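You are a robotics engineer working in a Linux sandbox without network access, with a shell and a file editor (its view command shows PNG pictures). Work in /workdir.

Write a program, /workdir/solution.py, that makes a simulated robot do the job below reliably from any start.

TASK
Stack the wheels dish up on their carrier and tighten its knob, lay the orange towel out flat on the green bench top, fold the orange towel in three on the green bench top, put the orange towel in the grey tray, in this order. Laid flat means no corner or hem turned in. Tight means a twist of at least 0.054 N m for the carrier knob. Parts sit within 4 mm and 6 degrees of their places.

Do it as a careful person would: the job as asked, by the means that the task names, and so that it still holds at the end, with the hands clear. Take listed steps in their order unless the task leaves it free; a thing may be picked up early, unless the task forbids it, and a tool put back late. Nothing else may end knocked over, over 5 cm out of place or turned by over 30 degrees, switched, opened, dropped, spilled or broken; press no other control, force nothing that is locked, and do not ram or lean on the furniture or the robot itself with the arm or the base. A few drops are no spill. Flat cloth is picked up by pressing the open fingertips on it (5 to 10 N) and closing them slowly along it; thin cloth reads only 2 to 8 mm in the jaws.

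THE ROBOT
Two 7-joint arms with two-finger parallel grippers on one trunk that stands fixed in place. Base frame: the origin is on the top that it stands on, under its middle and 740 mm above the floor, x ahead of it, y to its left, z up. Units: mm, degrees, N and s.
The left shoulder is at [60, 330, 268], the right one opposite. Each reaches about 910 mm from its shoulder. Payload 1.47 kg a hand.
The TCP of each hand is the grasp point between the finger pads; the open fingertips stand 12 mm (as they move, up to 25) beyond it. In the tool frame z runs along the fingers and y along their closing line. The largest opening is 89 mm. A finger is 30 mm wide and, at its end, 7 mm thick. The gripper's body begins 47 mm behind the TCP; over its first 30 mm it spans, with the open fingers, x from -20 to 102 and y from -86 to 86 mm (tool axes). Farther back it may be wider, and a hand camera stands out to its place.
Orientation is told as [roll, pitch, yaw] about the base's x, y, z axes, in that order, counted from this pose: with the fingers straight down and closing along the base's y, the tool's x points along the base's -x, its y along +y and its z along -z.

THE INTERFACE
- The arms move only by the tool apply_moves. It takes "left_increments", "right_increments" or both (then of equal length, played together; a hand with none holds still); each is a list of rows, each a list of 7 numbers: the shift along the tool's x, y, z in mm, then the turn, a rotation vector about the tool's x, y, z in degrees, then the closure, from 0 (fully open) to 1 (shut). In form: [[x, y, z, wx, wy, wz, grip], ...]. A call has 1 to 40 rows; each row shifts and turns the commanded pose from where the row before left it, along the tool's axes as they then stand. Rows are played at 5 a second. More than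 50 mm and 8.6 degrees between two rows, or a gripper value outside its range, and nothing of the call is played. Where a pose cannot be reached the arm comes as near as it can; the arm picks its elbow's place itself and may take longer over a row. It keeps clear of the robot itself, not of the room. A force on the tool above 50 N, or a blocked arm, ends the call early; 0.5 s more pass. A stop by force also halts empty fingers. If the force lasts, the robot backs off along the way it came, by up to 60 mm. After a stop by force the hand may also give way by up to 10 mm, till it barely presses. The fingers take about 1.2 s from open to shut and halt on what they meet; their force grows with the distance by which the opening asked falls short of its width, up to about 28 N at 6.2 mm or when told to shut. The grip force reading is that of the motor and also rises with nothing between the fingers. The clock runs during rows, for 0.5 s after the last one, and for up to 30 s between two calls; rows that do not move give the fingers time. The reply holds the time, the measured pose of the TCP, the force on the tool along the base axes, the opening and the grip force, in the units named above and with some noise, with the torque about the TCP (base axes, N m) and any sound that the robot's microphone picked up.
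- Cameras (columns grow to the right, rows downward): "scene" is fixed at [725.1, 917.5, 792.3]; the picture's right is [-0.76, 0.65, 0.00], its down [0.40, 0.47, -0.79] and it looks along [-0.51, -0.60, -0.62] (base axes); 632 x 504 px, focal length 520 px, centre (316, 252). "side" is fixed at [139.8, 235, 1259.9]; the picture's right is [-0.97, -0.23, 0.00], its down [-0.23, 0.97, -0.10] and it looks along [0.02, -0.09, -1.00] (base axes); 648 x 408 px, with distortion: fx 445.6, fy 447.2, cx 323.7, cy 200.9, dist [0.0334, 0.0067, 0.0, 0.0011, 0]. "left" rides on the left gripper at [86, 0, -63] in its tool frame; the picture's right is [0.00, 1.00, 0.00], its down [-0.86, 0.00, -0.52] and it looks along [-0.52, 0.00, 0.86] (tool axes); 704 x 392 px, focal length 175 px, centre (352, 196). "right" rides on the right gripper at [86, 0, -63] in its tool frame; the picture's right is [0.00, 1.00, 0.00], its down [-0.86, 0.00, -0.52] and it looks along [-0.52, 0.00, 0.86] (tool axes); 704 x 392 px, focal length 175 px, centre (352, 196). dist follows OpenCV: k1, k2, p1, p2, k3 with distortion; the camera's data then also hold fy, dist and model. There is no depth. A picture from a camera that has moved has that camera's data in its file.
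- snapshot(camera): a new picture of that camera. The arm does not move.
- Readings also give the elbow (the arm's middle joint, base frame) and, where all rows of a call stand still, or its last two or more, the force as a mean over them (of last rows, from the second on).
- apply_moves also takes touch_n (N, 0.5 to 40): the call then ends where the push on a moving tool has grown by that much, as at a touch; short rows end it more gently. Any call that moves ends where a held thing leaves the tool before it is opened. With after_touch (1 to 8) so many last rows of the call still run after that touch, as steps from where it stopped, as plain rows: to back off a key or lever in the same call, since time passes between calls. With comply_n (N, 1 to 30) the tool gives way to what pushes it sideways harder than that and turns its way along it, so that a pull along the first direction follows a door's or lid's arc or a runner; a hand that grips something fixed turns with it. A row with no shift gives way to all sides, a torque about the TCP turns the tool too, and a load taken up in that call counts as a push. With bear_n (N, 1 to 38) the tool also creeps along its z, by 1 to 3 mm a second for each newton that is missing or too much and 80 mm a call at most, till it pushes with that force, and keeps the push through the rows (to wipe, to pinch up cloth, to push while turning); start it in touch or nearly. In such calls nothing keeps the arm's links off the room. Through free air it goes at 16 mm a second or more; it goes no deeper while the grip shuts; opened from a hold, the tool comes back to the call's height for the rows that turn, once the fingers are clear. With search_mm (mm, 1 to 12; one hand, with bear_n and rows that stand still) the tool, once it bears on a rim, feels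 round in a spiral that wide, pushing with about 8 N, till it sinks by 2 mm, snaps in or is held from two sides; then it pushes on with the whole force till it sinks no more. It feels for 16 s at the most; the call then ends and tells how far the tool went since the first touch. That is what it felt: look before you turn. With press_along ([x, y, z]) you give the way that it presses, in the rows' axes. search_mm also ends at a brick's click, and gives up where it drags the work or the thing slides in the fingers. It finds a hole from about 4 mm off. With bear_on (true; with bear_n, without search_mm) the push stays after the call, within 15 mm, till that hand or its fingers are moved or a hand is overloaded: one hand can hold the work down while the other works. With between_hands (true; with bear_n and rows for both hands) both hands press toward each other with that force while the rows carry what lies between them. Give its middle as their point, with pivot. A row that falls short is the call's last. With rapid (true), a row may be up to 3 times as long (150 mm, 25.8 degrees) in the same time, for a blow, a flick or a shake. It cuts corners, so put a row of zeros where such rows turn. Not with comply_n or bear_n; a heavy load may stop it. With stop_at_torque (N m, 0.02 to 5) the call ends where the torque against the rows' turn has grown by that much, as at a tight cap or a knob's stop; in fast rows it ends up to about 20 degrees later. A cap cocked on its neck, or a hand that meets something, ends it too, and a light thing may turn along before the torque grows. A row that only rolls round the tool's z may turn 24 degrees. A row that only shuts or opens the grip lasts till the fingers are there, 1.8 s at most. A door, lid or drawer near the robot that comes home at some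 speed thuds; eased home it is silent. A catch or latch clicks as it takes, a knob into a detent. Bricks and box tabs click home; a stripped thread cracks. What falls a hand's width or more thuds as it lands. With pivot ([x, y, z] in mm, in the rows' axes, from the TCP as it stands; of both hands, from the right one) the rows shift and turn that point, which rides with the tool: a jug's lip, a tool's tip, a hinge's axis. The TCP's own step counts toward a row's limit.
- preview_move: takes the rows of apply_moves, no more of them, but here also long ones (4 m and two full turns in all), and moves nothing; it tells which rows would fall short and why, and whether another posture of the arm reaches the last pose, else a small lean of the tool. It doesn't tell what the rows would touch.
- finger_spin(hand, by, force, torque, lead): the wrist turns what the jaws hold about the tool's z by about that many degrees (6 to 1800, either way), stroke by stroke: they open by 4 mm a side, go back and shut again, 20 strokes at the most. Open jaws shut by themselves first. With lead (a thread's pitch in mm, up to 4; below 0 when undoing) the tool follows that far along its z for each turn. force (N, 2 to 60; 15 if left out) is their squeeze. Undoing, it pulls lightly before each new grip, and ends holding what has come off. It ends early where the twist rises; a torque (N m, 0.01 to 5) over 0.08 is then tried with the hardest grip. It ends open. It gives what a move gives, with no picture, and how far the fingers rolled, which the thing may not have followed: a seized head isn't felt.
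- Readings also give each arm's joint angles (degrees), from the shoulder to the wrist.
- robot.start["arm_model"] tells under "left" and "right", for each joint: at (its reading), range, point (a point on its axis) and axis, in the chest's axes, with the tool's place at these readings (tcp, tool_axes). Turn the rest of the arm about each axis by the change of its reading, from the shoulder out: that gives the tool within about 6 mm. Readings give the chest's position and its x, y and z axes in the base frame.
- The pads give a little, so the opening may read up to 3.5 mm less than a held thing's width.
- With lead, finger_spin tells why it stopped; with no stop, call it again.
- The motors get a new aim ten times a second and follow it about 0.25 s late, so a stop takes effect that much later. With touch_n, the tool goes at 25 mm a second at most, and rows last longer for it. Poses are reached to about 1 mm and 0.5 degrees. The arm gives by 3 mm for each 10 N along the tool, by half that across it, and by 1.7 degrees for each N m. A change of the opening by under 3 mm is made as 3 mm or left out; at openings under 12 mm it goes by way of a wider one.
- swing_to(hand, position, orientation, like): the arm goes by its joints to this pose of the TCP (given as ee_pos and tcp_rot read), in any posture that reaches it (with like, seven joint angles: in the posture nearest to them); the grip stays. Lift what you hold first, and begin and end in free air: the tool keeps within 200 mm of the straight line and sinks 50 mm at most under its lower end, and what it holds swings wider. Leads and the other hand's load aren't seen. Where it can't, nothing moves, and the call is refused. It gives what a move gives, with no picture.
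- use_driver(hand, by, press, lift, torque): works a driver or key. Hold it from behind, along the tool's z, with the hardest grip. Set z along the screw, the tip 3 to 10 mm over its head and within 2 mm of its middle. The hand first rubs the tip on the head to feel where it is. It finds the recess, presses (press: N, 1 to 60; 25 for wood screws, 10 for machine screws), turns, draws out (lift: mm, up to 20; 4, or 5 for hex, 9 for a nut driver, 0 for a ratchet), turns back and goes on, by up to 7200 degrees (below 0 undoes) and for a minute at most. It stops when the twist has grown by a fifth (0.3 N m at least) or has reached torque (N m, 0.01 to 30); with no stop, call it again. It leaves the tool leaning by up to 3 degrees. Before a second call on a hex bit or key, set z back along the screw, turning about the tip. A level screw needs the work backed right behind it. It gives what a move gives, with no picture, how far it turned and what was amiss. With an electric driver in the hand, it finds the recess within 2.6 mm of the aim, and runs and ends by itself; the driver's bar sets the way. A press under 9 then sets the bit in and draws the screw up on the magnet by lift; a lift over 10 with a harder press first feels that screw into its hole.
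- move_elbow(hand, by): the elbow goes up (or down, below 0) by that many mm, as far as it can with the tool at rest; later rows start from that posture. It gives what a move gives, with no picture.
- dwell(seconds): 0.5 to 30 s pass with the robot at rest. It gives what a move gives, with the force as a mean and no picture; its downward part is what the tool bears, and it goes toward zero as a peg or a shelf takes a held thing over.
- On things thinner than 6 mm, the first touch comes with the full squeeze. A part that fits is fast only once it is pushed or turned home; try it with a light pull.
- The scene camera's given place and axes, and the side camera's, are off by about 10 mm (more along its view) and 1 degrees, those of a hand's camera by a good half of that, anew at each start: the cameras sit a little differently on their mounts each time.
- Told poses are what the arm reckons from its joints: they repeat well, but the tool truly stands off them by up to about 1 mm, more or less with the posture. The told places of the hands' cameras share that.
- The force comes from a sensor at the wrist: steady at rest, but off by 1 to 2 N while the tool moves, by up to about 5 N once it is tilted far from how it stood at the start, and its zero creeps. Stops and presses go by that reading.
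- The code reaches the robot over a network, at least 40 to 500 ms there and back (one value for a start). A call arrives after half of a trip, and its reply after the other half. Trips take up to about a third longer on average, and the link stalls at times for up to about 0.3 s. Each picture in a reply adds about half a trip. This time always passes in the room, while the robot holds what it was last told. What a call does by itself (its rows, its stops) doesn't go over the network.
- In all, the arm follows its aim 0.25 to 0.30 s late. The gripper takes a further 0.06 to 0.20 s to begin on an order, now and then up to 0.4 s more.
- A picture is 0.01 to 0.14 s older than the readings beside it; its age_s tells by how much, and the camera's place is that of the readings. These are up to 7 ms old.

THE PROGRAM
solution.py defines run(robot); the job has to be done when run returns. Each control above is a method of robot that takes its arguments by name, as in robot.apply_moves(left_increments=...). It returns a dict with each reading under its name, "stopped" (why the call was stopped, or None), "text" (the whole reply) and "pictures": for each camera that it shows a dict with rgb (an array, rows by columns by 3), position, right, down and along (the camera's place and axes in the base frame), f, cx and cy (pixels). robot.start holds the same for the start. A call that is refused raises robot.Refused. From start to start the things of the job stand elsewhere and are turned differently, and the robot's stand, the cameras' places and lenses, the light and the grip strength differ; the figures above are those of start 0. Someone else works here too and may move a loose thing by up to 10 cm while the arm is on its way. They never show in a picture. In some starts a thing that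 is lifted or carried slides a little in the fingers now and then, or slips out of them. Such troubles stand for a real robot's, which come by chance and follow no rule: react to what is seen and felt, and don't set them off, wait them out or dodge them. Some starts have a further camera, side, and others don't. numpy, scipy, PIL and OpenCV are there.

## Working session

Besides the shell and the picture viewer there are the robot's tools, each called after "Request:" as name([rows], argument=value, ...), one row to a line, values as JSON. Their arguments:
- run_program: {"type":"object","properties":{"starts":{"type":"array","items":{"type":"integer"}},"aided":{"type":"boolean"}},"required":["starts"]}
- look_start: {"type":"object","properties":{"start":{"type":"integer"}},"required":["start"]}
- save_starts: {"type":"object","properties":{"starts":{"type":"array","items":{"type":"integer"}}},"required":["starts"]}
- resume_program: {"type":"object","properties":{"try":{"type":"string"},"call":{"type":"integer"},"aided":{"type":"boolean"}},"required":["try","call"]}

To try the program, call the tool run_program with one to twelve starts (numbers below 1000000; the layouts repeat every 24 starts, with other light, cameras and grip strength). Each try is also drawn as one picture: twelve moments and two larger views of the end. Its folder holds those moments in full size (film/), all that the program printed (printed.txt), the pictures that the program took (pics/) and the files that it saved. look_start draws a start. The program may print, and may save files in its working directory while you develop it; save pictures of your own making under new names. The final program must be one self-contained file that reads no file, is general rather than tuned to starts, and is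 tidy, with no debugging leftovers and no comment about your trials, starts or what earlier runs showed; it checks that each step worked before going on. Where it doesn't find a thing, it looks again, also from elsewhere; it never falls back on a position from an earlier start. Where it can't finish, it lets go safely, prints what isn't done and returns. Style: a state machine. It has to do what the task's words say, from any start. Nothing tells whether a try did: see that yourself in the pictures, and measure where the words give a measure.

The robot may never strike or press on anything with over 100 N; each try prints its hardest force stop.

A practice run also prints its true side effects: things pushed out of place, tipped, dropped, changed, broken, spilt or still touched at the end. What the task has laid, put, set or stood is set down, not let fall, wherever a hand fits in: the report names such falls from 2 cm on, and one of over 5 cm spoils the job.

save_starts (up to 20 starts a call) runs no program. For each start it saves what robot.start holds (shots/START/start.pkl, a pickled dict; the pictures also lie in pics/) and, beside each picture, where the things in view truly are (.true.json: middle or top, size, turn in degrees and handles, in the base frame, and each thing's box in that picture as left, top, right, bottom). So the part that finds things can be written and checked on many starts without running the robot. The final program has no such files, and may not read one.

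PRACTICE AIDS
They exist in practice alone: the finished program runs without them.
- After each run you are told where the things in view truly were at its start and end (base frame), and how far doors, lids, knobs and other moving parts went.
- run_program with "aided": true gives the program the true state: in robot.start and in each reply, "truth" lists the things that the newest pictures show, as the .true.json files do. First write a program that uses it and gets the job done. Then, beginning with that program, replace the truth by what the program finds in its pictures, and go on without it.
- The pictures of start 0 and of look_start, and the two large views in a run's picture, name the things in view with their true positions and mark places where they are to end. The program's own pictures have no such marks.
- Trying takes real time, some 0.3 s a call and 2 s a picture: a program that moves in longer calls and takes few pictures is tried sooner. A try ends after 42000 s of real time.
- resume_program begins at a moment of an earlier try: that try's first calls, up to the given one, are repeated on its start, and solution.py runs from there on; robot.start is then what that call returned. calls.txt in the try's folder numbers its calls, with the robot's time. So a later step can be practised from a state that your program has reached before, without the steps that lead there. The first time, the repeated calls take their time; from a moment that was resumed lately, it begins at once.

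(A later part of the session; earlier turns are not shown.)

```bash
cd /workdir; cat src/f_towel.py
```

```text
# --------------------------------------------------------------------------------- the towel

HEM_INSET = 12.0  # of a pinch, from the edge of the cloth
CREASE_AT = 115.0  # a third of the towel's length, less what the bends take up
STRIP_HANG = 240.0  # of the folded towel, held by one end
SCOOPS = ((20.0, 56.0), (-20.0, 66.0), (-25.0, 52.0), (30.0, 70.0), (10.0, 62.0))  # twist and opening, tried in turn
MOST_DRAGS, FLAT_WITHIN = 4, 3.0

# The two corners of a short hem, and by how many mm it misses lying flat (below 0 where it does).
Hem = namedtuple("Hem", "left right flaw")


def corner_hold(corner, line):
    """A hold just inside the corner, across whichever of its sides runs more nearly along the line."""
    turn = min((wrap(bearing(arm) - line, 180.0) for arm in corner.arms), key=abs)
    return Hold(corner.point + corner.inward * (17.0 if corner.merit > 0.6 else 23.0), line + turn)


def pair_merit(outline, one, two):
    """How much two corners look like the ends of one short hem."""
    line, apart = two.point - one.point, length(two.point - one.point)
    aimed = [max(arm @ unit(way * line) for arm in corner.arms) for corner, way in ((one, 1), (two, -1))]
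    steps = (one.index - two.index) % len(outline.points)
    run = Outline.STEP * min(steps, len(outline.points) - steps)
    whole = math.exp(-((apart - TOWEL_WIDTH) / 14.0) ** 2 - ((run - apart) / 25.0) ** 2)
    return (one.merit + two.merit + 0.4 * sum(aimed) + whole
            - max(run - 290.0, 0.0) / 70.0 - max(170.0 - run, 0.0) / 50.0 - max(apart - 275.0, 0.0) / 100.0)


def ends_of(oblong):
    """The middles of the two short sides, by their bearings."""
    return {end: oblong.centre + compass(end) * oblong.length / 2 for end in (oblong.angle, oblong.angle + 180.0)}


def lift_stations(station, middle, hang):
    """Stations that draw a lying cloth up over its middle without dragging it."""
    return [np.array([*(station[:2] + part * (middle - station[:2])), z, station[3], 0.94 * station[4]])
            for part, z in ((0.0, station[2] + 35.0), (0.3, 0.55 * hang), (1.0, hang + 10.0))]


def fold_shifts(way, travel):
    """Shifts that carry a crease `travel` along the way, high enough to lift the trailing layer off the rest."""
    return [np.array([*(compass(way) * run), z]) for run, z in (
        (5.0, 25.0), (50.0, 60.0), (110.0, 92.0), (travel - 74.0, 80.0), (travel - 39.0, 57.0), (travel - 12.0, 27.0), (travel, 8.0))]


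class TowelWork:
    """The states that lay the towel out, fold it and put it in the tray."""

    def __init__(self, cell):
        self.cell, self.arms = cell, cell.arms
        self.outline = self.shape = self.clasp = None
        self.lay_side = self.drag_way = 0.0
        self.drags = self.scoops = 0
        self.patience = 12  # for further lifts; each leaves creases, so beyond it a small flaw is the lesser evil
        self.spreads = []  # how much of the towel lay open at each lift by two corners
        self.flaws = []  # by how much it missed lying flat, each time since it was laid down
        self.next_hem = np.zeros(2)  # the direction of the hem by which it is best lifted
        self.was_held_lengthwise = self.was_flat = self.is_pleated = self.is_stowed = False

    # Sensing.

    def see_towel(self):
        cell = self.cell
        if cell.towel is None:
            raise Setback("the towel is not in view")
        long_way = self.shape.angle if self.shape else 0.0
        size = (TOWEL_WIDTH, TOWEL_LENGTH / 3) if self.is_pleated else (TOWEL_LENGTH, TOWEL_WIDTH)
        for z in (245.0, 300.0):
            view = cell.look_down_on(oblong_corners(Oblong(cell.towel, long_way, *size), -30.0), z)
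            self.outline = Outline(view, cell.towel, cell.floor(cell.towel) + (6.0 if self.is_pleated else 2.0))
            moved = length(self.outline.box.centre - cell.towel)
            cell.towel, long_way = self.outline.box[:2]
            if self.outline.is_whole and moved < 90.0:
                break
        self.shape = self.outline.box
        cell.notice_moves(view)
        print("DEV outline", np.round([*cell.towel, *self.outline.box[1:], self.outline.area / 910.0]), self.outline.is_whole)

    def see_hem(self, way):
        """The short hem on that side, from right above it, where a raised edge does not look longer."""
        box = self.shape
        strip = Oblong(box.centre + compass(way) * box.length / 2, way, 0.0, box.width)
        outline = Outline(self.cell.look_down_on(oblong_corners(strip, -30.0), 170.0, ahead=75.0), box.centre)
        left, right = outline.tip(way + 45.0), outline.tip(way - 45.0)
        flaws = (TOWEL_WIDTH - 14.0 - length(left - right), outline.shortfalls(left, right).max() - 7.0,
                 outline.bluntness(way + 45.0) - 8.5, outline.bluntness(way - 45.0) - 8.5,
                 -3.0 - self.cell.clearance(resampled([left, right], 20)).min())
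        print("DEV hem", round(way), np.round(flaws))
        return Hem(left, right, max(flaws))

    def spread(self):
        """The share of the towel's area that its outline covers."""
        return self.outline.area / (TOWEL_LENGTH * TOWEL_WIDTH)

    def is_spread(self):
        """Whether the towel is nearly all open, and nearly all on the free bench."""
        return (self.spread() > 0.85 and abs(self.shape.width - TOWEL_WIDTH) < 24.0
                and self.cell.clearance(self.outline.points).min() > -25.0)

    def is_flat(self):
        """Whether all four sides are full and all four corners square. If not, the worse hem is to trail or hang."""
        ahead, behind = self.see_hem(self.drag_way), self.see_hem(self.drag_way + 180.0)
        side_flaw = TOWEL_LENGTH - 14.0 - min(length(ahead.left - behind.right), length(ahead.right - behind.left))
        self.flaws.append(max(ahead.flaw, behind.flaw, side_flaw))
        print("DEV flat", np.round([length(ahead.left - behind.right), length(ahead.right - behind.left)]), round(self.flaws[-1], 1))
        if ahead.flaw > max(behind.flaw, 0.0):
            self.drag_way += 180.0
        self.next_hem = compass(self.drag_way)
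        return self.flaws[-1] < FLAT_WITHIN * (self.drags > 1) - min(self.patience, 0)

    def is_folded(self, slack):
        """Whether the outline is that of the towel folded in three."""
        box = self.outline.box
        print("DEV shape", np.round(box[2:]), round(self.outline.area / (box.length * box.width), 3))
        return (max(abs(box.length - TOWEL_WIDTH), abs(box.width - TOWEL_LENGTH / 3)) < slack
                and self.outline.area > (box.length - slack / 2) * (box.width - slack / 2))

    def hangs_by_one_hand(self):
        return bool(self.clasp) and len(self.clasp.holds) == 2 and sum(map(self.arms.holds, HANDS)) == 1

    def may_stow_again(self):
        return isinstance(self.clasp, Scoop) and self.clasp.is_holding() and len(self.clasp.ways_tried) < 4

    # Planning.

    def is_worth_smoothing(self):
        """Whether the towel lies open, and has no gross flaw that the last drag left as it was."""
        is_stubborn = len(self.flaws) > 1 and self.flaws[-1] > 10.0 and abs(self.flaws[-1] - self.flaws[-2]) < 6.0
        return self.is_spread() and self.drags < MOST_DRAGS and not is_stubborn and not self.was_held_lengthwise

    def idle_lifts(self):
        """How many lifts in a row have not opened the towel any further."""
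        gains = [spread > max(self.spreads[:index], default=0.0) + 0.03 for index, spread in enumerate(self.spreads)]
        return gains[::-1].index(True)

    def corner_pairs(self):
        """(merit, clasp) for the pairs of corners that look most like the ends of a short hem."""
        corners, change = self.outline.corners(), 0.2 + 0.3 * min(self.idle_lifts() + len(self.flaws), 2)
        pairs = sorted(((pair_merit(self.outline, one, two) + change * self.next_hem @ unit(one.point + two.point - 2 * self.cell.towel),
                         one, two) for one, two in product(corners, corners)
                        if length(one.point - two.point) > 140.0 and abs(wrap(bearing(one.point - two.point) - 90.0)) < 100.0),
                       key=lambda pair: -pair[0])
        for merit, one, two in pairs[:5]:
            line = bearing(one.point - two.point)
            yield merit, plan_clasp(self.cell, {"left": corner_hold(one, line), "right": corner_hold(two, line)})

    def long_sides(self):
        """(merit, clasp) for the long sides. One that is turned in runs less straight, and falls open if it hangs."""
        box, outline = self.shape, self.outline
        for way in (box.angle + 90.0, box.angle - 90.0):
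            bend = outline.shortfalls(outline.tip(way + 45.0), outline.tip(way - 45.0))[2:-2].std()
            for clasp in self.hem_clasps(Oblong(box.centre, way, box.width, box.length), way + 180.0, 16.0, (25.0, 45.0)):
                yield 5.0 + 0.8 * self.next_hem @ compass(way) - 0.3 * min(bend, 4.0), clasp

    def choose_clasp(self):
        """A short hem; a long side where that has not helped; a single corner where nothing else has."""
        cell, idle, spread = self.cell, self.idle_lifts(), self.spread()
        options = [(0.5 * corner.merit, plan_clasp(cell, {hand: corner_hold(corner, bearing(corner.inward) + 90.0)}))
                   for corner in self.outline.corners() for hand in HANDS]
        options += [(-0.5, plan_clasp(cell, {hand: Hold(cell.towel, 90.0)})) for hand in HANDS]
        if idle < (2 if spread < 0.65 else 7):
            options += self.corner_pairs()
        if idle in (1, 2, 5) and 0.65 < spread < 0.94 and self.shape.length > TOWEL_LENGTH - 36.0:
            options += self.long_sides()
        print("DEV corners", idle, [(round(merit, 1), round(clasp.score)) for merit, clasp in options if len(clasp.holds) == 2])
        return max(options, key=lambda pair: pair[0] + 0.012 * pair[1].score + 0.03 * min(pair[1].score + 35.0, 0.0))[1]

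    def inside_hem(self, point, inward, inset):
        """The point on the line through the given one that lies `inset` inside the outline."""
        line = point + np.outer(np.arange(-20.0, 45.0), compass(inward))
        return next((place for place in line if self.outline.depth(place) >= 0.0), point) + inset * compass(inward)

    def hem_clasps(self, box, inward, inset, margins, onward=()):
        """Two-handed clasps of the hem from which `inward` leads over the cloth, each margin in from its ends."""
        middle = box.centre - compass(inward) * box.length / 2
        for hem in (hem for hem in (wrap(inward + 90.0), wrap(inward - 90.0)) if abs(wrap(hem - 90.0)) < 110.0):
            for margin in margins:
                ends = {hand: middle + SIDE[hand] * compass(hem) * (box.width / 2 - margin) for hand in HANDS}
                clasp = plan_clasp(self.cell, {hand: Hold(self.inside_hem(ends[hand], inward, inset), hem) for hand in HANDS}, onward)
                clasp.score -= 0.3 * (margin - margins[0])
                yield clasp

    def free_run(self, box, way, most):
        """How far, up to `most`, the towel can move this way and stay clear of things."""
        hem, runs = resampled(oblong_corners(box._replace(angle=way))[:2], 20), np.arange(5.0, most + 1.0, 5.0)
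        least = min(14.0, self.cell.clearance(hem).min() - 3.0)
        clear = self.cell.clearance(hem + runs[:, None, None] * compass(way)).min(1) > least
        return runs[np.logical_and.accumulate(clear)].max(initial=0.0)

    def lay_options(self, site):
        """(merit, way, stations) for laying the hanging towel on the site, best with room to drag it back."""
        hem, span = self.clasp.station[3:]
        ends = hem + wrap(site.angle + 90.0 - hem, 180.0) + np.array([-180.0, 0.0, 180.0])
        for end in ends[(np.abs(wrap(ends - 90.0)) < 112.0) & (np.abs(ends - hem) <= 180.0)] if span else ends:
            for merit, way in ((0.0, end + self.lay_side), (-40.0, end - self.lay_side)):
                for beyond in {0.0, self.free_run(site, way, 45.0 - self.free_run(site, way + 180.0, 25.0))}:
                    lay = lay_stations(site.centre + beyond * compass(way), way, end, span, site.length)
                    stations = [*approach(self.clasp, self.clasp.station, lay[0], site.length), *lay]
                    yield merit + 0.2 * beyond + self.clasp.plan(stations)[0], way, stations

    def choose_lay(self):
        """(site, way, stations); a poorer site is weighed only while it could still win."""
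        size = (TOWEL_WIDTH, TOWEL_LENGTH) if self.was_held_lengthwise else (TOWEL_LENGTH, TOWEL_WIDTH)
        best = (-math.inf,)
        for score, site in sorted(lay_sites(self.cell, *size), key=lambda pair: -pair[0]):
            if score - 8.0 > best[0]:
                merit, way, stations = max(self.lay_options(site), key=lambda option: option[0])
                best = max(best, (score + merit, site, way, stations), key=lambda option: option[0])
        return best[1:]

    def drag_option(self, way):
        """(run, clasp) for drawing the towel along this way by the hem on that side."""
        clasp = max(self.hem_clasps(self.shape, way + 180.0, 30.0, (30.0, 50.0)), key=lambda clasp: clasp.score)
        return clasp.slide_range(way, self.free_run(self.shape, way, 45.0)) * (clasp.score > -70.0), clasp

    def scoop_options(self, edges):
        """Every way to scoop at these edges, each given under its bearing from the strip."""
        return [Scoop(self.cell, hand, edges[end], end, side, *SCOOPS[self.scoops % len(SCOOPS)])
                for hand, end, side in product(HANDS, edges, (-1.0, 1.0))]

    def stow_option(self, scoop, start, way):
        """(merit, stations to the tray, stations into it) for laying the hanging strip down along this way.

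        Its tail is drawn over the tray's rim, which keeps it from tucking under. The fingertips stay
        just off the tray's floor, which they would drag along.
        """
        cell, way = self.cell, way - scoop.skew
        ahead = azimuth(scoop.hand, cell.tray.centre) - scoop.to_hem[scoop.hand]
        lay = lay_stations(cell.tray.centre + 7.0 * compass(way), way, ahead + wrap(way - ahead), 0.0, TOWEL_WIDTH, scoop.gathered, 56.0)
        lay[:, 2] += np.where(lay[:, 2] > 20.0, TRAY_HEIGHT, TRAY_FLOOR + 2.0)
        lay = np.insert(lay, -1, raised(lay[-1], 7.0), axis=0)
        there = [*approach(scoop, start, lay[0], STRIP_HANG), raised(lay[0], 20.0)]
        cramped = 0.1 * max(-cell.bench.margin(lay[0]), 0.0) + 0.5 * max(110.0 - length(lay[0, :2] - cell.carrier), 0.0)
        return scoop.plan([start, *there, *lay])[0] - cramped - 0.02 * abs(lay[0, 3] - start[3]), there, lay

    def stow_way(self, scoop):
        """(merit, way) of the better direction in which to lay the strip into the tray."""
        start, angle = lift_stations(scoop.station, self.shape.centre, STRIP_HANG)[-1], self.cell.tray.angle
        return max((self.stow_option(scoop, start, way)[0] - 60.0 * sum(abs(wrap(way - tried)) < 90.0 for tried in scoop.ways_tried), way)
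                   for way in (angle, angle + 180.0))

    # States.

    def check_towel(self):
        self.see_towel()
        self.is_pleated = self.is_pleated and self.is_folded(36.0 if self.scoops else 28.0)
        if self.is_pleated:
            return State.SCOOP_TOWEL
        self.drag_way += wrap(self.shape.angle - self.drag_way, 180.0)
        self.was_flat = self.is_spread() and self.is_flat()
        if self.was_flat and self.drags:
            return State.FOLD_TOWEL
        return State.SMOOTH_TOWEL if self.is_worth_smoothing() else State.LIFT_TOWEL

    def lift_towel(self):
        """Lift the towel by its corners and let it hang out."""
        self.spreads.append(self.spread())
        clasp = self.clasp = self.choose_clasp()
        self.patience -= 5 if self.flaws and self.flaws[-1] < 11.0 else 1
        self.spreads *= len(clasp.holds) == 2
        self.lay_side = math.copysign(90.0, wrap(bearing(clasp.station[:2] - self.cell.towel) - clasp.station[3]))
        if not clasp.take(self.outline):
            return State.CHECK_TOWEL
        clasp.carry(lift_stations(clasp.station, self.cell.towel, TOWEL_LENGTH))
        if len(clasp.holds) == 2:
            clasp.stretch()
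        if not clasp.is_holding():
            raise Setback("the towel slipped out")
        return State.LAY_TOWEL

    def lay_towel(self):
        """Lay the hanging towel down on a free place, with the same side up as it was taken."""
        if not self.clasp.is_holding():
            self.clasp = self.clasp.remaining()
            self.cell.go(self.clasp.poses)
        self.was_held_lengthwise = self.clasp.station[4] > TOWEL_WIDTH
        site, way, stations = self.choose_lay()
        print("DEV site", np.round([*site.centre, site.angle, self.clasp.station[4]]))
        print("DEV side", "same" if abs(way - stations[-1][3] - self.lay_side) < 1 else "flip", round(way))
        self.clasp.carry(stations)
        self.clasp.let_go()
        self.cell.towel, self.shape, self.next_hem = site.centre, site, compass(way + 180.0)
        self.drag_way, self.drags, self.flaws = way + 180.0, 0, []
        return State.CHECK_TOWEL

    def smooth_towel(self):
        """Draw the towel along the bench by one hem, under the fingertips, so that the rest pulls straight."""
        way = self.drag_way
        run, clasp = self.drag_option(way)
        if run < 25.0 and not self.was_flat and self.drag_option(way + 180.0)[0] > run:
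            way += 180.0
            run, clasp = self.drag_option(way)
        print("DEV drag", round(way), run, round(clasp.score))
        if run < 15.0:
            return State.FOLD_TOWEL if self.was_flat else State.LIFT_TOWEL
        if clasp.press(self.outline, 16.0, 4.5):
            clasp.slide(run * compass(way))
        self.drags += 1
        return State.CHECK_TOWEL

    def fold_towel(self):
        """Pinch up a crease a third of the way along and carry it to the far hem, which pleats the towel in three."""
        shape, options, self.scoops, self.was_flat = self.shape, [], 0, self.flaws[-1] < FLAT_WITHIN
        for way in (shape.angle, shape.angle + 180.0):
            strip = Oblong(shape.centre + compass(way) * TOWEL_LENGTH / 3, way + 90.0, TOWEL_WIDTH, TOWEL_LENGTH / 3)
            in_reach = max(scoop.score for scoop in self.scoop_options(ends_of(strip)))
            shifts = fold_shifts(way, shape.length - CREASE_AT - 12.0)
            for clasp in self.hem_clasps(shape, way, CREASE_AT, (25.0, 45.0, 60.0), shifts[2::2]):
                clasp.wrists, stations = Clasp.UNTWISTED, [shifted(clasp.station, by) for by in shifts]
                options.append((clasp.score + clasp.plan(stations)[0] + 0.5 * in_reach, clasp, stations, strip))
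        _, clasp, stations, strip = max(options, key=lambda option: option[0])
        print("DEV fold", round(strip.angle - 90), round(clasp.score), round(clasp.station[4]))
        if clasp.take(self.outline):
            clasp.carry(stations, step=16.0)
            clasp.let_go()
            self.cell.towel, self.shape, self.is_pleated = strip.centre, strip, True
        return State.CHECK_TOWEL

    def scoop_towel(self):
        """Take the folded towel by one end and let it hang."""
        cell, shape = self.cell, self.shape
        if not self.scoops:
            cell.look_at_tray()
        edges = {end: self.inside_hem(edge, end + 180.0, 0.0) for end, edge in ends_of(shape).items()}
        scoop = self.clasp = max(self.scoop_options(edges), key=lambda scoop: scoop.score + self.stow_way(scoop)[0])
        print("DEV stow", scoop.hand, round(scoop.station[3]), round(scoop.score), np.round(self.stow_way(scoop)))
        self.scoops += 1
        if not scoop.take(self.outline):
            return State.CHECK_TOWEL
        high = lift_stations(scoop.station, shape.centre, STRIP_HANG)[1:]
        scoop.go_on_from_here()
        scoop.carry(high, step=24.0)
        if not scoop.is_holding():
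            raise Setback("a layer of the towel slipped out")
        return State.STOW_TOWEL

    def stow_towel(self):
        """Bring the hanging strip to the tray, see that the tray is still there, and lay the strip into it."""
        cell, scoop = self.cell, self.clasp
        scoop.go_on_from_here()
        way = self.stow_way(scoop)[1]
        scoop.ways_tried.append(way)
        scoop.carry(self.stow_option(scoop, scoop.station, way)[1])
        cell.notice_moves(cell.look(scoop.hand))
        way += wrap(cell.tray.angle - way, 180.0)
        scoop.carry(self.stow_option(scoop, scoop.station, way)[2], step=20.0)
        scoop.let_go(lean=scoop.poses[scoop.hand][4:])
        cell.towel = cell.tray.centre
        return State.CHECK_TRAY

    def check_tray(self):
        cell = self.cell
        self.outline = Outline(cell.look_at_tray(), cell.towel, TRAY_FLOOR + 6.0)
        self.is_stowed = self.is_folded(36.0) and tray_outline(cell.tray).gap(self.outline.points).max() < 6.0
        print("DEV outline", np.round([*self.outline.box.centre, *self.outline.box[1:], self.outline.area / 910.0]), self.is_stowed)
        return State.DONE if self.is_stowed else State.CHECK_TOWEL
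```

```bash
cd /workdir; cat src/e_cloth.py
```

```text
# ---------------------------------------------------------------------------- handling cloth

TIP = (0.0, 0.0, tip_length(0.0))
PINCH_OPENING, PINCH_FORCE = 34.0, 6.5
SCOOP_TRIAL = (25.0, 65.0)  # how far a scooped end is drawn back and up, to see that it all comes along

# Where a hand pinches the cloth, and the bearing of the hem there, from the right hand to the left.
Hold = namedtuple("Hold", "point hem")

# A station is [x, y, z, bearing, span]: the middle between the fingertips that hold a hem, the
# bearing from the right hand to the left, and their distance, which is 0 for a single hand.


def pinch_options(hand, hold, floor, blocks, onward):
    """The best poses, with their scores, in which the fingers stand on the cloth and close across its hem.

    The hand is to have room there, above there, and after each of the `onward` shifts.
    """
    side, twist, tilt = (grid.ravel() for grid in np.meshgrid(
        (0.0, 180.0), np.arange(-60.0, 61.0, 15.0), np.arange(-30.0, 31.0, 7.5)))
    ahead = azimuth(hand, hold.point)
    heading = ahead + wrap(hold.hem + 90.0 - 90.0 * SIDE[hand] + side + twist - ahead)
    edge = TIP + np.outer(np.sign(tilt), (9.0, 0.0, 0.0))
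    poses = pose_holding(at_height(hold.point, floor), edge, heading, compass(heading) * tilt[:, None])
    rooms = Body(hand, np.stack([poses, raised(poses, 60.0), *(shifted(poses, by) for by in onward)]), PINCH_OPENING).room(blocks)
    scores = (np.minimum(rooms[:2].min(0) - 15.0, 0.0) + 10.0 * np.minimum(rooms[:2].min(0) - 3.0, 0.0)
              + 0.5 * np.minimum(rooms.min(0), 0.0) - 0.2 * np.abs(twist) - 0.4 * np.abs(tilt) - side / 45.0)
    best = np.argsort(-scores)[:30]
    return poses[best], scores[best]


def pinch_doubt(cell, point):
    """What speaks against a pinch here: the bench's edge, a rigid thing between the jaws, earlier misses."""
    straddled = PINCH_OPENING / 2 + 8.0 - min((block.gap(point) for block in cell.blocks()), default=math.inf)
    return 2.0 * max(18.0 - cell.bench.margin(point), 0.0) + 300.0 * (straddled > 0.0) + 15.0 * cell.misses_at(point) ** 2


def plan_clasp(cell, holds, onward=()):
    """The best clasp for these holds; its score is 0 at best."""
    options = {hand: pinch_options(hand, hold, cell.floor(hold.point), cell.blocks(), onward) for hand, hold in holds.items()}
    doubt = sum(pinch_doubt(cell, hold.point) for hold in holds.values())
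    if len(holds) == 1:
        (hand, (poses, scores)), = options.items()
        return Clasp(cell, holds, {hand: poses[0]}, scores[0] - doubt)
    (left, left_scores), (right, right_scores) = options["left"], options["right"]
    gaps = Body("left", left[:, None], PINCH_OPENING).gap_to(Body("right", right[None], PINCH_OPENING))
    scores = left_scores[:, None] + right_scores + 2.0 * np.minimum(gaps + 8.0, 0.0)
    row, column = np.unravel_index(scores.argmax(), scores.shape)
    return Clasp(cell, holds, {"left": left[row], "right": right[column]}, scores.max() - doubt)


def cheapest_chain(costs, options, start):
    """The index of one option for each step, so that their costs and the changes between them are least."""
    changes = 0.004 * length(options[:, None] - options) ** 2
    total, came_from = costs[0] + 0.004 * length(options - start) ** 2, []
    for cost in costs[1:]:
        sums = total[:, None] + changes
        came_from.append(sums.argmin(0))
        total = sums.min(0) + cost
    chain = [total.argmin()]
    for links in reversed(came_from):
        chain.append(links[chain[-1]])
    return chain[::-1]


def closely_spaced(stations, step=45.0):
    """The stations after the first, with more between those that lie far apart."""
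    stations = np.asarray(stations, float)
    counts = np.ceil(np.abs(np.diff(stations, axis=0) * [1, 1, 1, 3, 0.5]).max(1) / step + 1e-6).astype(int)
    return np.concatenate([resampled(stations[index:index + 2], count + 1)[1:] for index, count in enumerate(counts)])


class Clasp:
    """One hand or both holding a hem."""

    WRISTS = np.array([(twist, x, y) for twist in range(-75, 76, 25) for x in range(-48, 49, 12)
                       for y in range(-48, 49, 12) if math.hypot(x, y) < 55], float)
    UNTWISTED = WRISTS[WRISTS[:, 0] == 0.0]
    LEAST_SPAN = WRIST_SPAN[0]

    def __init__(self, cell, holds, poses, score=0.0):
        self.cell, self.arms, self.holds, self.poses, self.score = cell, cell.arms, holds, dict(poses), score
        self.wrists = self.WRISTS  # the twists and leans to choose from while carrying
        tips = np.array([point_on(poses[hand], TIP) for hand in HANDS if hand in poses])
        line = tips[0, :2] - tips[-1, :2]
        hem = bearing(line) if len(holds) == 2 else next(iter(holds.values())).hem
        self.station = np.array([*tips.mean(0), hem, length(line)])
        self.to_hem = {hand: poses[hand][3] - hem - wrap(hold.hem - hem) for hand, hold in holds.items()}

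    def plan(self, stations):
        """(score, path of each hand) through the stations, with the wrists turned aside no more than needed."""
        stations = closely_spaced([self.station, *stations])
        steps, twists, leans = np.arange(len(stations)), self.wrists[:, 0], self.wrists[:, 1:]
        unease = 0.05 * np.abs(twists) + (0.06 + 0.3 * (stations[:, 2:3] < 40.0)) * length(leans)
        poses, bodies, rooms, paths, scores = {}, {}, {}, {}, {}
        for hand in self.holds:
            tips = stations[:, :3] + np.pad(SIDE[hand] * stations[:, 4:] / 2 * compass(stations[:, 3]), ((0, 0), (0, 1)))
            poses[hand] = pose_holding(tips[:, None], TIP, stations[:, 3:4] + self.to_hem[hand] + twists, leans)
            bodies[hand] = Body(hand, poses[hand], PINCH_OPENING)
            rooms[hand] = np.minimum(bodies[hand].room(self.cell.blocks()), bodies[hand].span - self.LEAST_SPAN)
        for hand in (2 * list(self.holds))[:2 * len(self.holds) - 1]:
            room, start = rooms[hand], self.poses[hand][3:] - (self.station[3] + self.to_hem[hand], 0.0, 0.0)
            if OTHER[hand] in paths:
                other = Body(OTHER[hand], paths[OTHER[hand]][:, None], PINCH_OPENING)
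                room = np.minimum(room, bodies[hand].gap_to(other) + 10.0)
            chain = cheapest_chain(unease + np.maximum(12.0 - room, 0.0), self.wrists, start)
            paths[hand] = poses[hand][steps, chain]
            scores[hand] = min(room[steps, chain].min() - 8.0, 0.0) - unease[steps, chain].mean()
        return sum(scores.values()), paths

    def carry(self, stations, step=28.0):
        score, paths = self.plan(stations)
        print("DEV carry", round(score, 1), np.round(stations[-1]))
        if score < -70.0:
            raise Setback("there is no clear way for the towel")
        if len(paths) == 1:
            self.cell.make_way(*next(iter(paths.items())))
        stopped = self.arms.follow(paths, step=step)
        if stopped or any(length(self.arms.pose(hand) - path[-1]) > 22.0 for hand, path in paths.items()):
            raise Setback(stopped or "an arm fell short with the towel")
        self.station, self.poses = np.array(stations[-1], float), {hand: path[-1] for hand, path in paths.items()}

    def shift(self, *shifts, **how):
        """Move the hands alike, by each of the shifts from where they are."""
        return self.arms.follow({hand: [shifted(self.arms.aim[hand], by) for by in shifts] for hand in self.holds}, **how)

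    def is_holding(self):
        return all(self.arms.holds(hand) for hand in self.holds)

    def press(self, outline, opening, force):
        """Set the fingertips on the cloth; tell whether it still lay there."""
        cell, arms, misses = self.cell, self.arms, self.cell.missed_pinches
        cell.missed_pinches = misses + [hold.point for hold in self.holds.values()]  # until the hands have got there
        cell.go({hand: raised(pose, 60.0) for hand, pose in self.poses.items()}, opening=opening)
        hand = next(iter(self.holds))
        if not outline.is_still_in(cell.look(hand), self.holds[hand].point):
            return False
        arms.aim.update({hand: arms.pose(hand) for hand in self.holds})
        stopped = arms.follow({hand: [raised(pose, 24.0), pose] for hand, pose in self.poses.items()}, step=(18.0, 4.0))
        if stopped:
            raise Setback(stopped)
        self.bear_down(force)
        cell.missed_pinches = misses
        print("DEV pinch", [pose.round() for pose in self.poses.values()])
        return True

    def bear_down(self, force):
        arms = self.arms
        for _ in range(5):
            lack = {hand: force - arms.force(hand)[2] for hand in self.holds}
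            if max(map(abs, lack.values())) < 2.0:
                break
            arms.follow({hand: [raised(arms.aim[hand], -0.3 * lack[hand])] for hand in self.holds})

    def take(self, outline):
        """Press the open fingertips on the cloth and close them; tell whether every hand has it."""
        if not self.press(outline, PINCH_OPENING, PINCH_FORCE):
            return False
        self.shift(*[(0.0, 0.0)] * 5, opening=[*np.linspace(PINCH_OPENING, 14.0, 4)[1:], 0.0, 0.0])
        print("DEV widths", [self.arms.width(hand) for hand in self.holds])
        self.cell.missed_pinches += [hold.point for hand, hold in self.holds.items() if not self.arms.holds(hand)]
        if not self.is_holding():
            self.let_go()
        return self.is_holding()

    def slide_range(self, way, most):
        """How far, up to `most`, the hands have room to slide this way."""
        runs = np.arange(0.0, most + 1.0, 5.0)
        shifts = np.pad(np.outer(runs, compass(way)), ((0, 0), (0, 4)))
        room = np.min([Body(hand, pose + shifts, 16.0).room(self.cell.blocks()) for hand, pose in self.poses.items()], axis=0)
        return runs[np.logical_and.accumulate(room >= min(room[0], 3.0))].max()

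    def slide(self, by):
        """Slide the fingertips along the bench, parting a little, and lift them off."""
        apart = 4.0 * compass(self.station[3])
        goals = {hand: [shifted(self.arms.aim[hand], by + SIDE[hand] * apart)] for hand in self.holds}
        self.arms.follow(goals, step=5.0, touch_n=20.0)
        self.shift((0.0, 0.0), (0.0, 0.0, 70.0), step=20.0)

    def stretch(self):
        """Part the hands until the hem between them is just taut."""
        arms, outward = self.arms, compass(self.station[3]) / 2
        arms.follow({hand: [shifted(arms.aim[hand], SIDE[hand] * outward * (TOWEL_LENGTH - self.station[4]))] for hand in HANDS},
                    step=3.0, touch_n=2.0)
        self.poses = dict(arms.aim)
        self.station[4] = length(point_on(self.poses["left"], TIP) - point_on(self.poses["right"], TIP)) - 4.0

    def let_go(self):
        self.shift((0.0, 0.0), (0.0, 0.0), (0.0, 0.0, 70.0), opening=PINCH_OPENING, step=25.0)

    def remaining(self):
        """The clasp of those hands that still hold the cloth, as they stand now."""
        arms = self.arms
        poses = {hand: arms.aim[hand] for hand in self.holds if arms.holds(hand)}
        return Clasp(self.cell, {hand: Hold(pose[:2], pose[3] - self.to_hem[hand]) for hand, pose in poses.items()}, poses)


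class Scoop(Clasp):
    """One hand taking all layers at the end of a folded strip: the inner finger pins them down, and the
    outer one sweeps in along the bench from beyond their edge."""

    WRISTS = Clasp.UNTWISTED
    LEAST_SPAN = WRIST_SPAN[0] + 65.0  # sweeping the end out again may bring the wrist that much nearer
    ALL_LAYERS = (5.2, 8.7)  # in the jaws; with more, a loop props them and the lower layers fall out

    def __init__(self, cell, hand, edge, end, side, twist, opening):
        """`end` is the bearing from the strip to its `edge`; `side` tells which finger is the inner one."""
        self.hand, self.edge, self.side, self.opening, outward = hand, edge, side, opening, compass(end + twist)
        self.skew = 0.42 * twist  # a twisted scoop ends off the strip's middle, which then hangs and lands askew
        self.ways_tried = []  # of laying it down
        beyond = edge + (4.0 + 15.0 * abs(compass(twist)[1])) * compass(end)
        pin = at_height(beyond - opening * outward, cell.floor(edge) + 3.0)
        self.gathered = (edge - pin[:2]) @ compass(end)
        heading = azimuth(hand, pin) + wrap(end + twist - 90.0 * side - azimuth(hand, pin))
        pose = pose_holding(pin, self.inner_tip(opening), heading, self.dip(opening) * outward)
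        room = Body(hand, np.stack([pose, raised(pose, 60.0)]), opening).room(cell.blocks()).min()
        score = min(room - 15.0, 0.0) + 10.0 * min(room - 3.0, cell.bench.margin(beyond) - 18.0, 0.0)
        super().__init__(cell, {hand: Hold(edge, end)}, {hand: pose}, score - 15.0 * cell.misses_at(edge) ** 2)
        self.station[:3] = pin

    def inner_tip(self, opening):
        return 0.0, self.side * opening / 2, tip_length(opening)

    @staticmethod
    def dip(opening):
        """The lean that keeps the outer fingertip on the bench while the inner one stands on the layers."""
        return min(math.degrees(4.0 / (opening + 7.0)), 8.0)

    def sweep(self, openings, lean=(0.0, 0.0)):
        """Move the jaws through these openings with the inner fingertip at rest."""
        aim = self.arms.aim[self.hand]
        pin, outward = point_on(aim, self.inner_tip(max(self.arms.opening[self.hand], 7.0))), compass(aim[3] + 90.0 * self.side)
        poses = [pose_holding(pin, self.inner_tip(width), aim[3], lean + self.dip(width) * outward) for width in np.maximum(openings, 7.0)]
        self.arms.move(self.hand, *poses, opening=openings)

    def is_holding(self):
        return self.arms.holds(self.hand) and self.ALL_LAYERS[0] < self.arms.width(self.hand) < self.ALL_LAYERS[1]

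    def take(self, outline):
        """Scoop the end up and lift it a little; put it back unless all its layers come along."""
        if not self.press(outline, self.opening, 7.0):
            return False
        self.sweep([*np.arange(self.opening - 4.0, 13.0, -4.0), 0.0, 0.0])
        shut = self.poses[self.hand] = self.arms.aim[self.hand]
        print("DEV scoop", self.arms.width(self.hand))
        if self.is_holding():
            self.shift((*(-SCOOP_TRIAL[0] * compass(self.station[3])), SCOOP_TRIAL[1]), step=16.0)
            print("DEV scoop", self.arms.width(self.hand))
        if self.is_holding() and not self.left_a_layer():
            return True
        self.arms.move(self.hand, raised(shut, 2.0), step=16.0)
        self.let_go(self.opening + 8.0)
        return False

    def go_on_from_here(self):
        pose = self.poses[self.hand] = self.arms.aim[self.hand]
        self.station = np.array([*point_on(pose, TIP), pose[3] - self.to_hem[self.hand], 0.0])

    def left_a_layer(self):
        """Whether cloth still lies on the bench where the lifted end was."""
        view = self.cell.look(self.hand)
        places = self.edge + turned(level_grid((-14.0, -40.0), (-5.0, 41.0), 4.0, 0.0).reshape(-1, 3)[:, :2], self.station[3])
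        points = np.column_stack([places, np.full(len(places), self.cell.floor(self.edge))])
        print("DEV left", view.sample(view.towel_mask(), points, 0.0).mean().round(2), self.cell.robot.n)
        return view.sample(view.towel_mask(), points, 0.0).mean() > 0.8

    def let_go(self, opening=54.0, lean=(0.0, 0.0)):
        """Sweep the gathered end out flat again and lift the fingers off."""
        self.sweep([*np.arange(16.0, opening, 8.0), opening], lean)
        self.shift((0.0, 0.0, 70.0), step=25.0)


def lay_stations(centre, way, hem, span, hang, gathered=27.0, drag=24.0):
    """Stations that lay a hanging cloth down round the centre, the hands going the given way.

    So much of its length is `gathered` in the jaws, and by `drag` it is drawn along once it lies.
    """
    profile = np.array([(0.0, 1.08, drag + 36.0), (0.0, 1.01, drag + 30.0), (0.21, 0.9, drag), (0.36, 0.8, drag), (0.6, 0.6, drag),
                        (0.78, 0.42, drag), (0.93, 0.18, drag), (1.0, 0.06, 24.0), (1.0, 0.012, 0.0)])
    laid, hanging, still_to_drag = profile.T
    places = centre + np.outer(laid * (hang - gathered) - still_to_drag - hang / 2, compass(way))
    return np.column_stack([places, hanging * (hang - gathered), np.broadcast_to((hem, span), places.shape)])


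def approach(clasp, start, goal, hang):
    """Stations that bring a hanging cloth from one station to above another, clear of tray and carrier.
    A single hand goes round its shoulder, at a distance that keeps the elbow off the wall."""
    stations = resampled([start, goal], 9)
    if len(clasp.holds) == 1:
        hand, = clasp.holds
        angle, reach = resampled([(azimuth(hand, end), length(end[:2] - SHOULDER[hand][:2])) for end in (start, goal)], 9).T
        stations[1:-1, :2] = (SHOULDER[hand][:2] + compass(angle) * np.maximum(reach, 330.0)[:, None])[1:-1]
    near = [Block(station[:2], 0.0, 0.0, (station[4] / 2 + 45.0, 45.0), station[3]).gap(clasp.cell.carrier) < WHEEL_RADIUS
            for station in stations]
    stations[1:-1, 2] = hang + np.where(np.convolve(near, np.ones(5), "same")[1:-1] > 0, STACK_TOP, TRAY_HEIGHT)
    climb = stations[1, 2] - start[2]
    return [raised(start, climb / 2)] * int(climb > 20.0) + list(stations[1:-1:2])


def lay_sites(cell, hang, span):
    """(score, site): the best free place to lay the towel in each of three ranges of directions,
    clear of things and with its corners in easy reach."""
    pitch, sites = 5.0, []
    grid = level_grid((-50.0, -560.0), (600.0, 620.0), pitch, 0.0)[..., :2]
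    clearance, around = cell.clearance(grid).astype(np.float32), level_grid((-210, -210), (211, 211), pitch, 0.0)
    for angle in np.arange(-80.0, 81.0, 5.0):
        shape = Block((0.0, 0.0), 0.0, 0.0, (hang / 2, span / 2), angle).gap(around) < pitch / 2
        free = cv2.erode(clearance, shape.astype(np.uint8), borderValue=-100.0)
        score = 0.6 * np.minimum(free, 50.0) + 2.5 * np.minimum(free, 18.0) - 0.1 * abs(angle) - 0.01 * length(grid - cell.towel)
        for hand, corner in zip(2 * HANDS, oblong_corners(Oblong(0.0, angle, hang, span), 15.0)):
            own, other, trunk, carrier = (length(grid + corner - place[:2]) for place in (
                SHOULDER[hand], SHOULDER[OTHER[hand]], np.zeros(2), cell.carrier))
            strains = (260.0 - own, own - 620.0, 240.0 - other, 170.0 - trunk, 150.0 - carrier)
            score -= 0.003 * sum(np.maximum(strain, 0.0) ** 2 for strain in strains)
        sites.append((score.max(), Oblong(grid.reshape(-1, 2)[score.argmax()], angle, hang, span)))
    return [max(sites[first:first + 11], key=lambda site: site[0]) for first in (0, 11, 22)]
```

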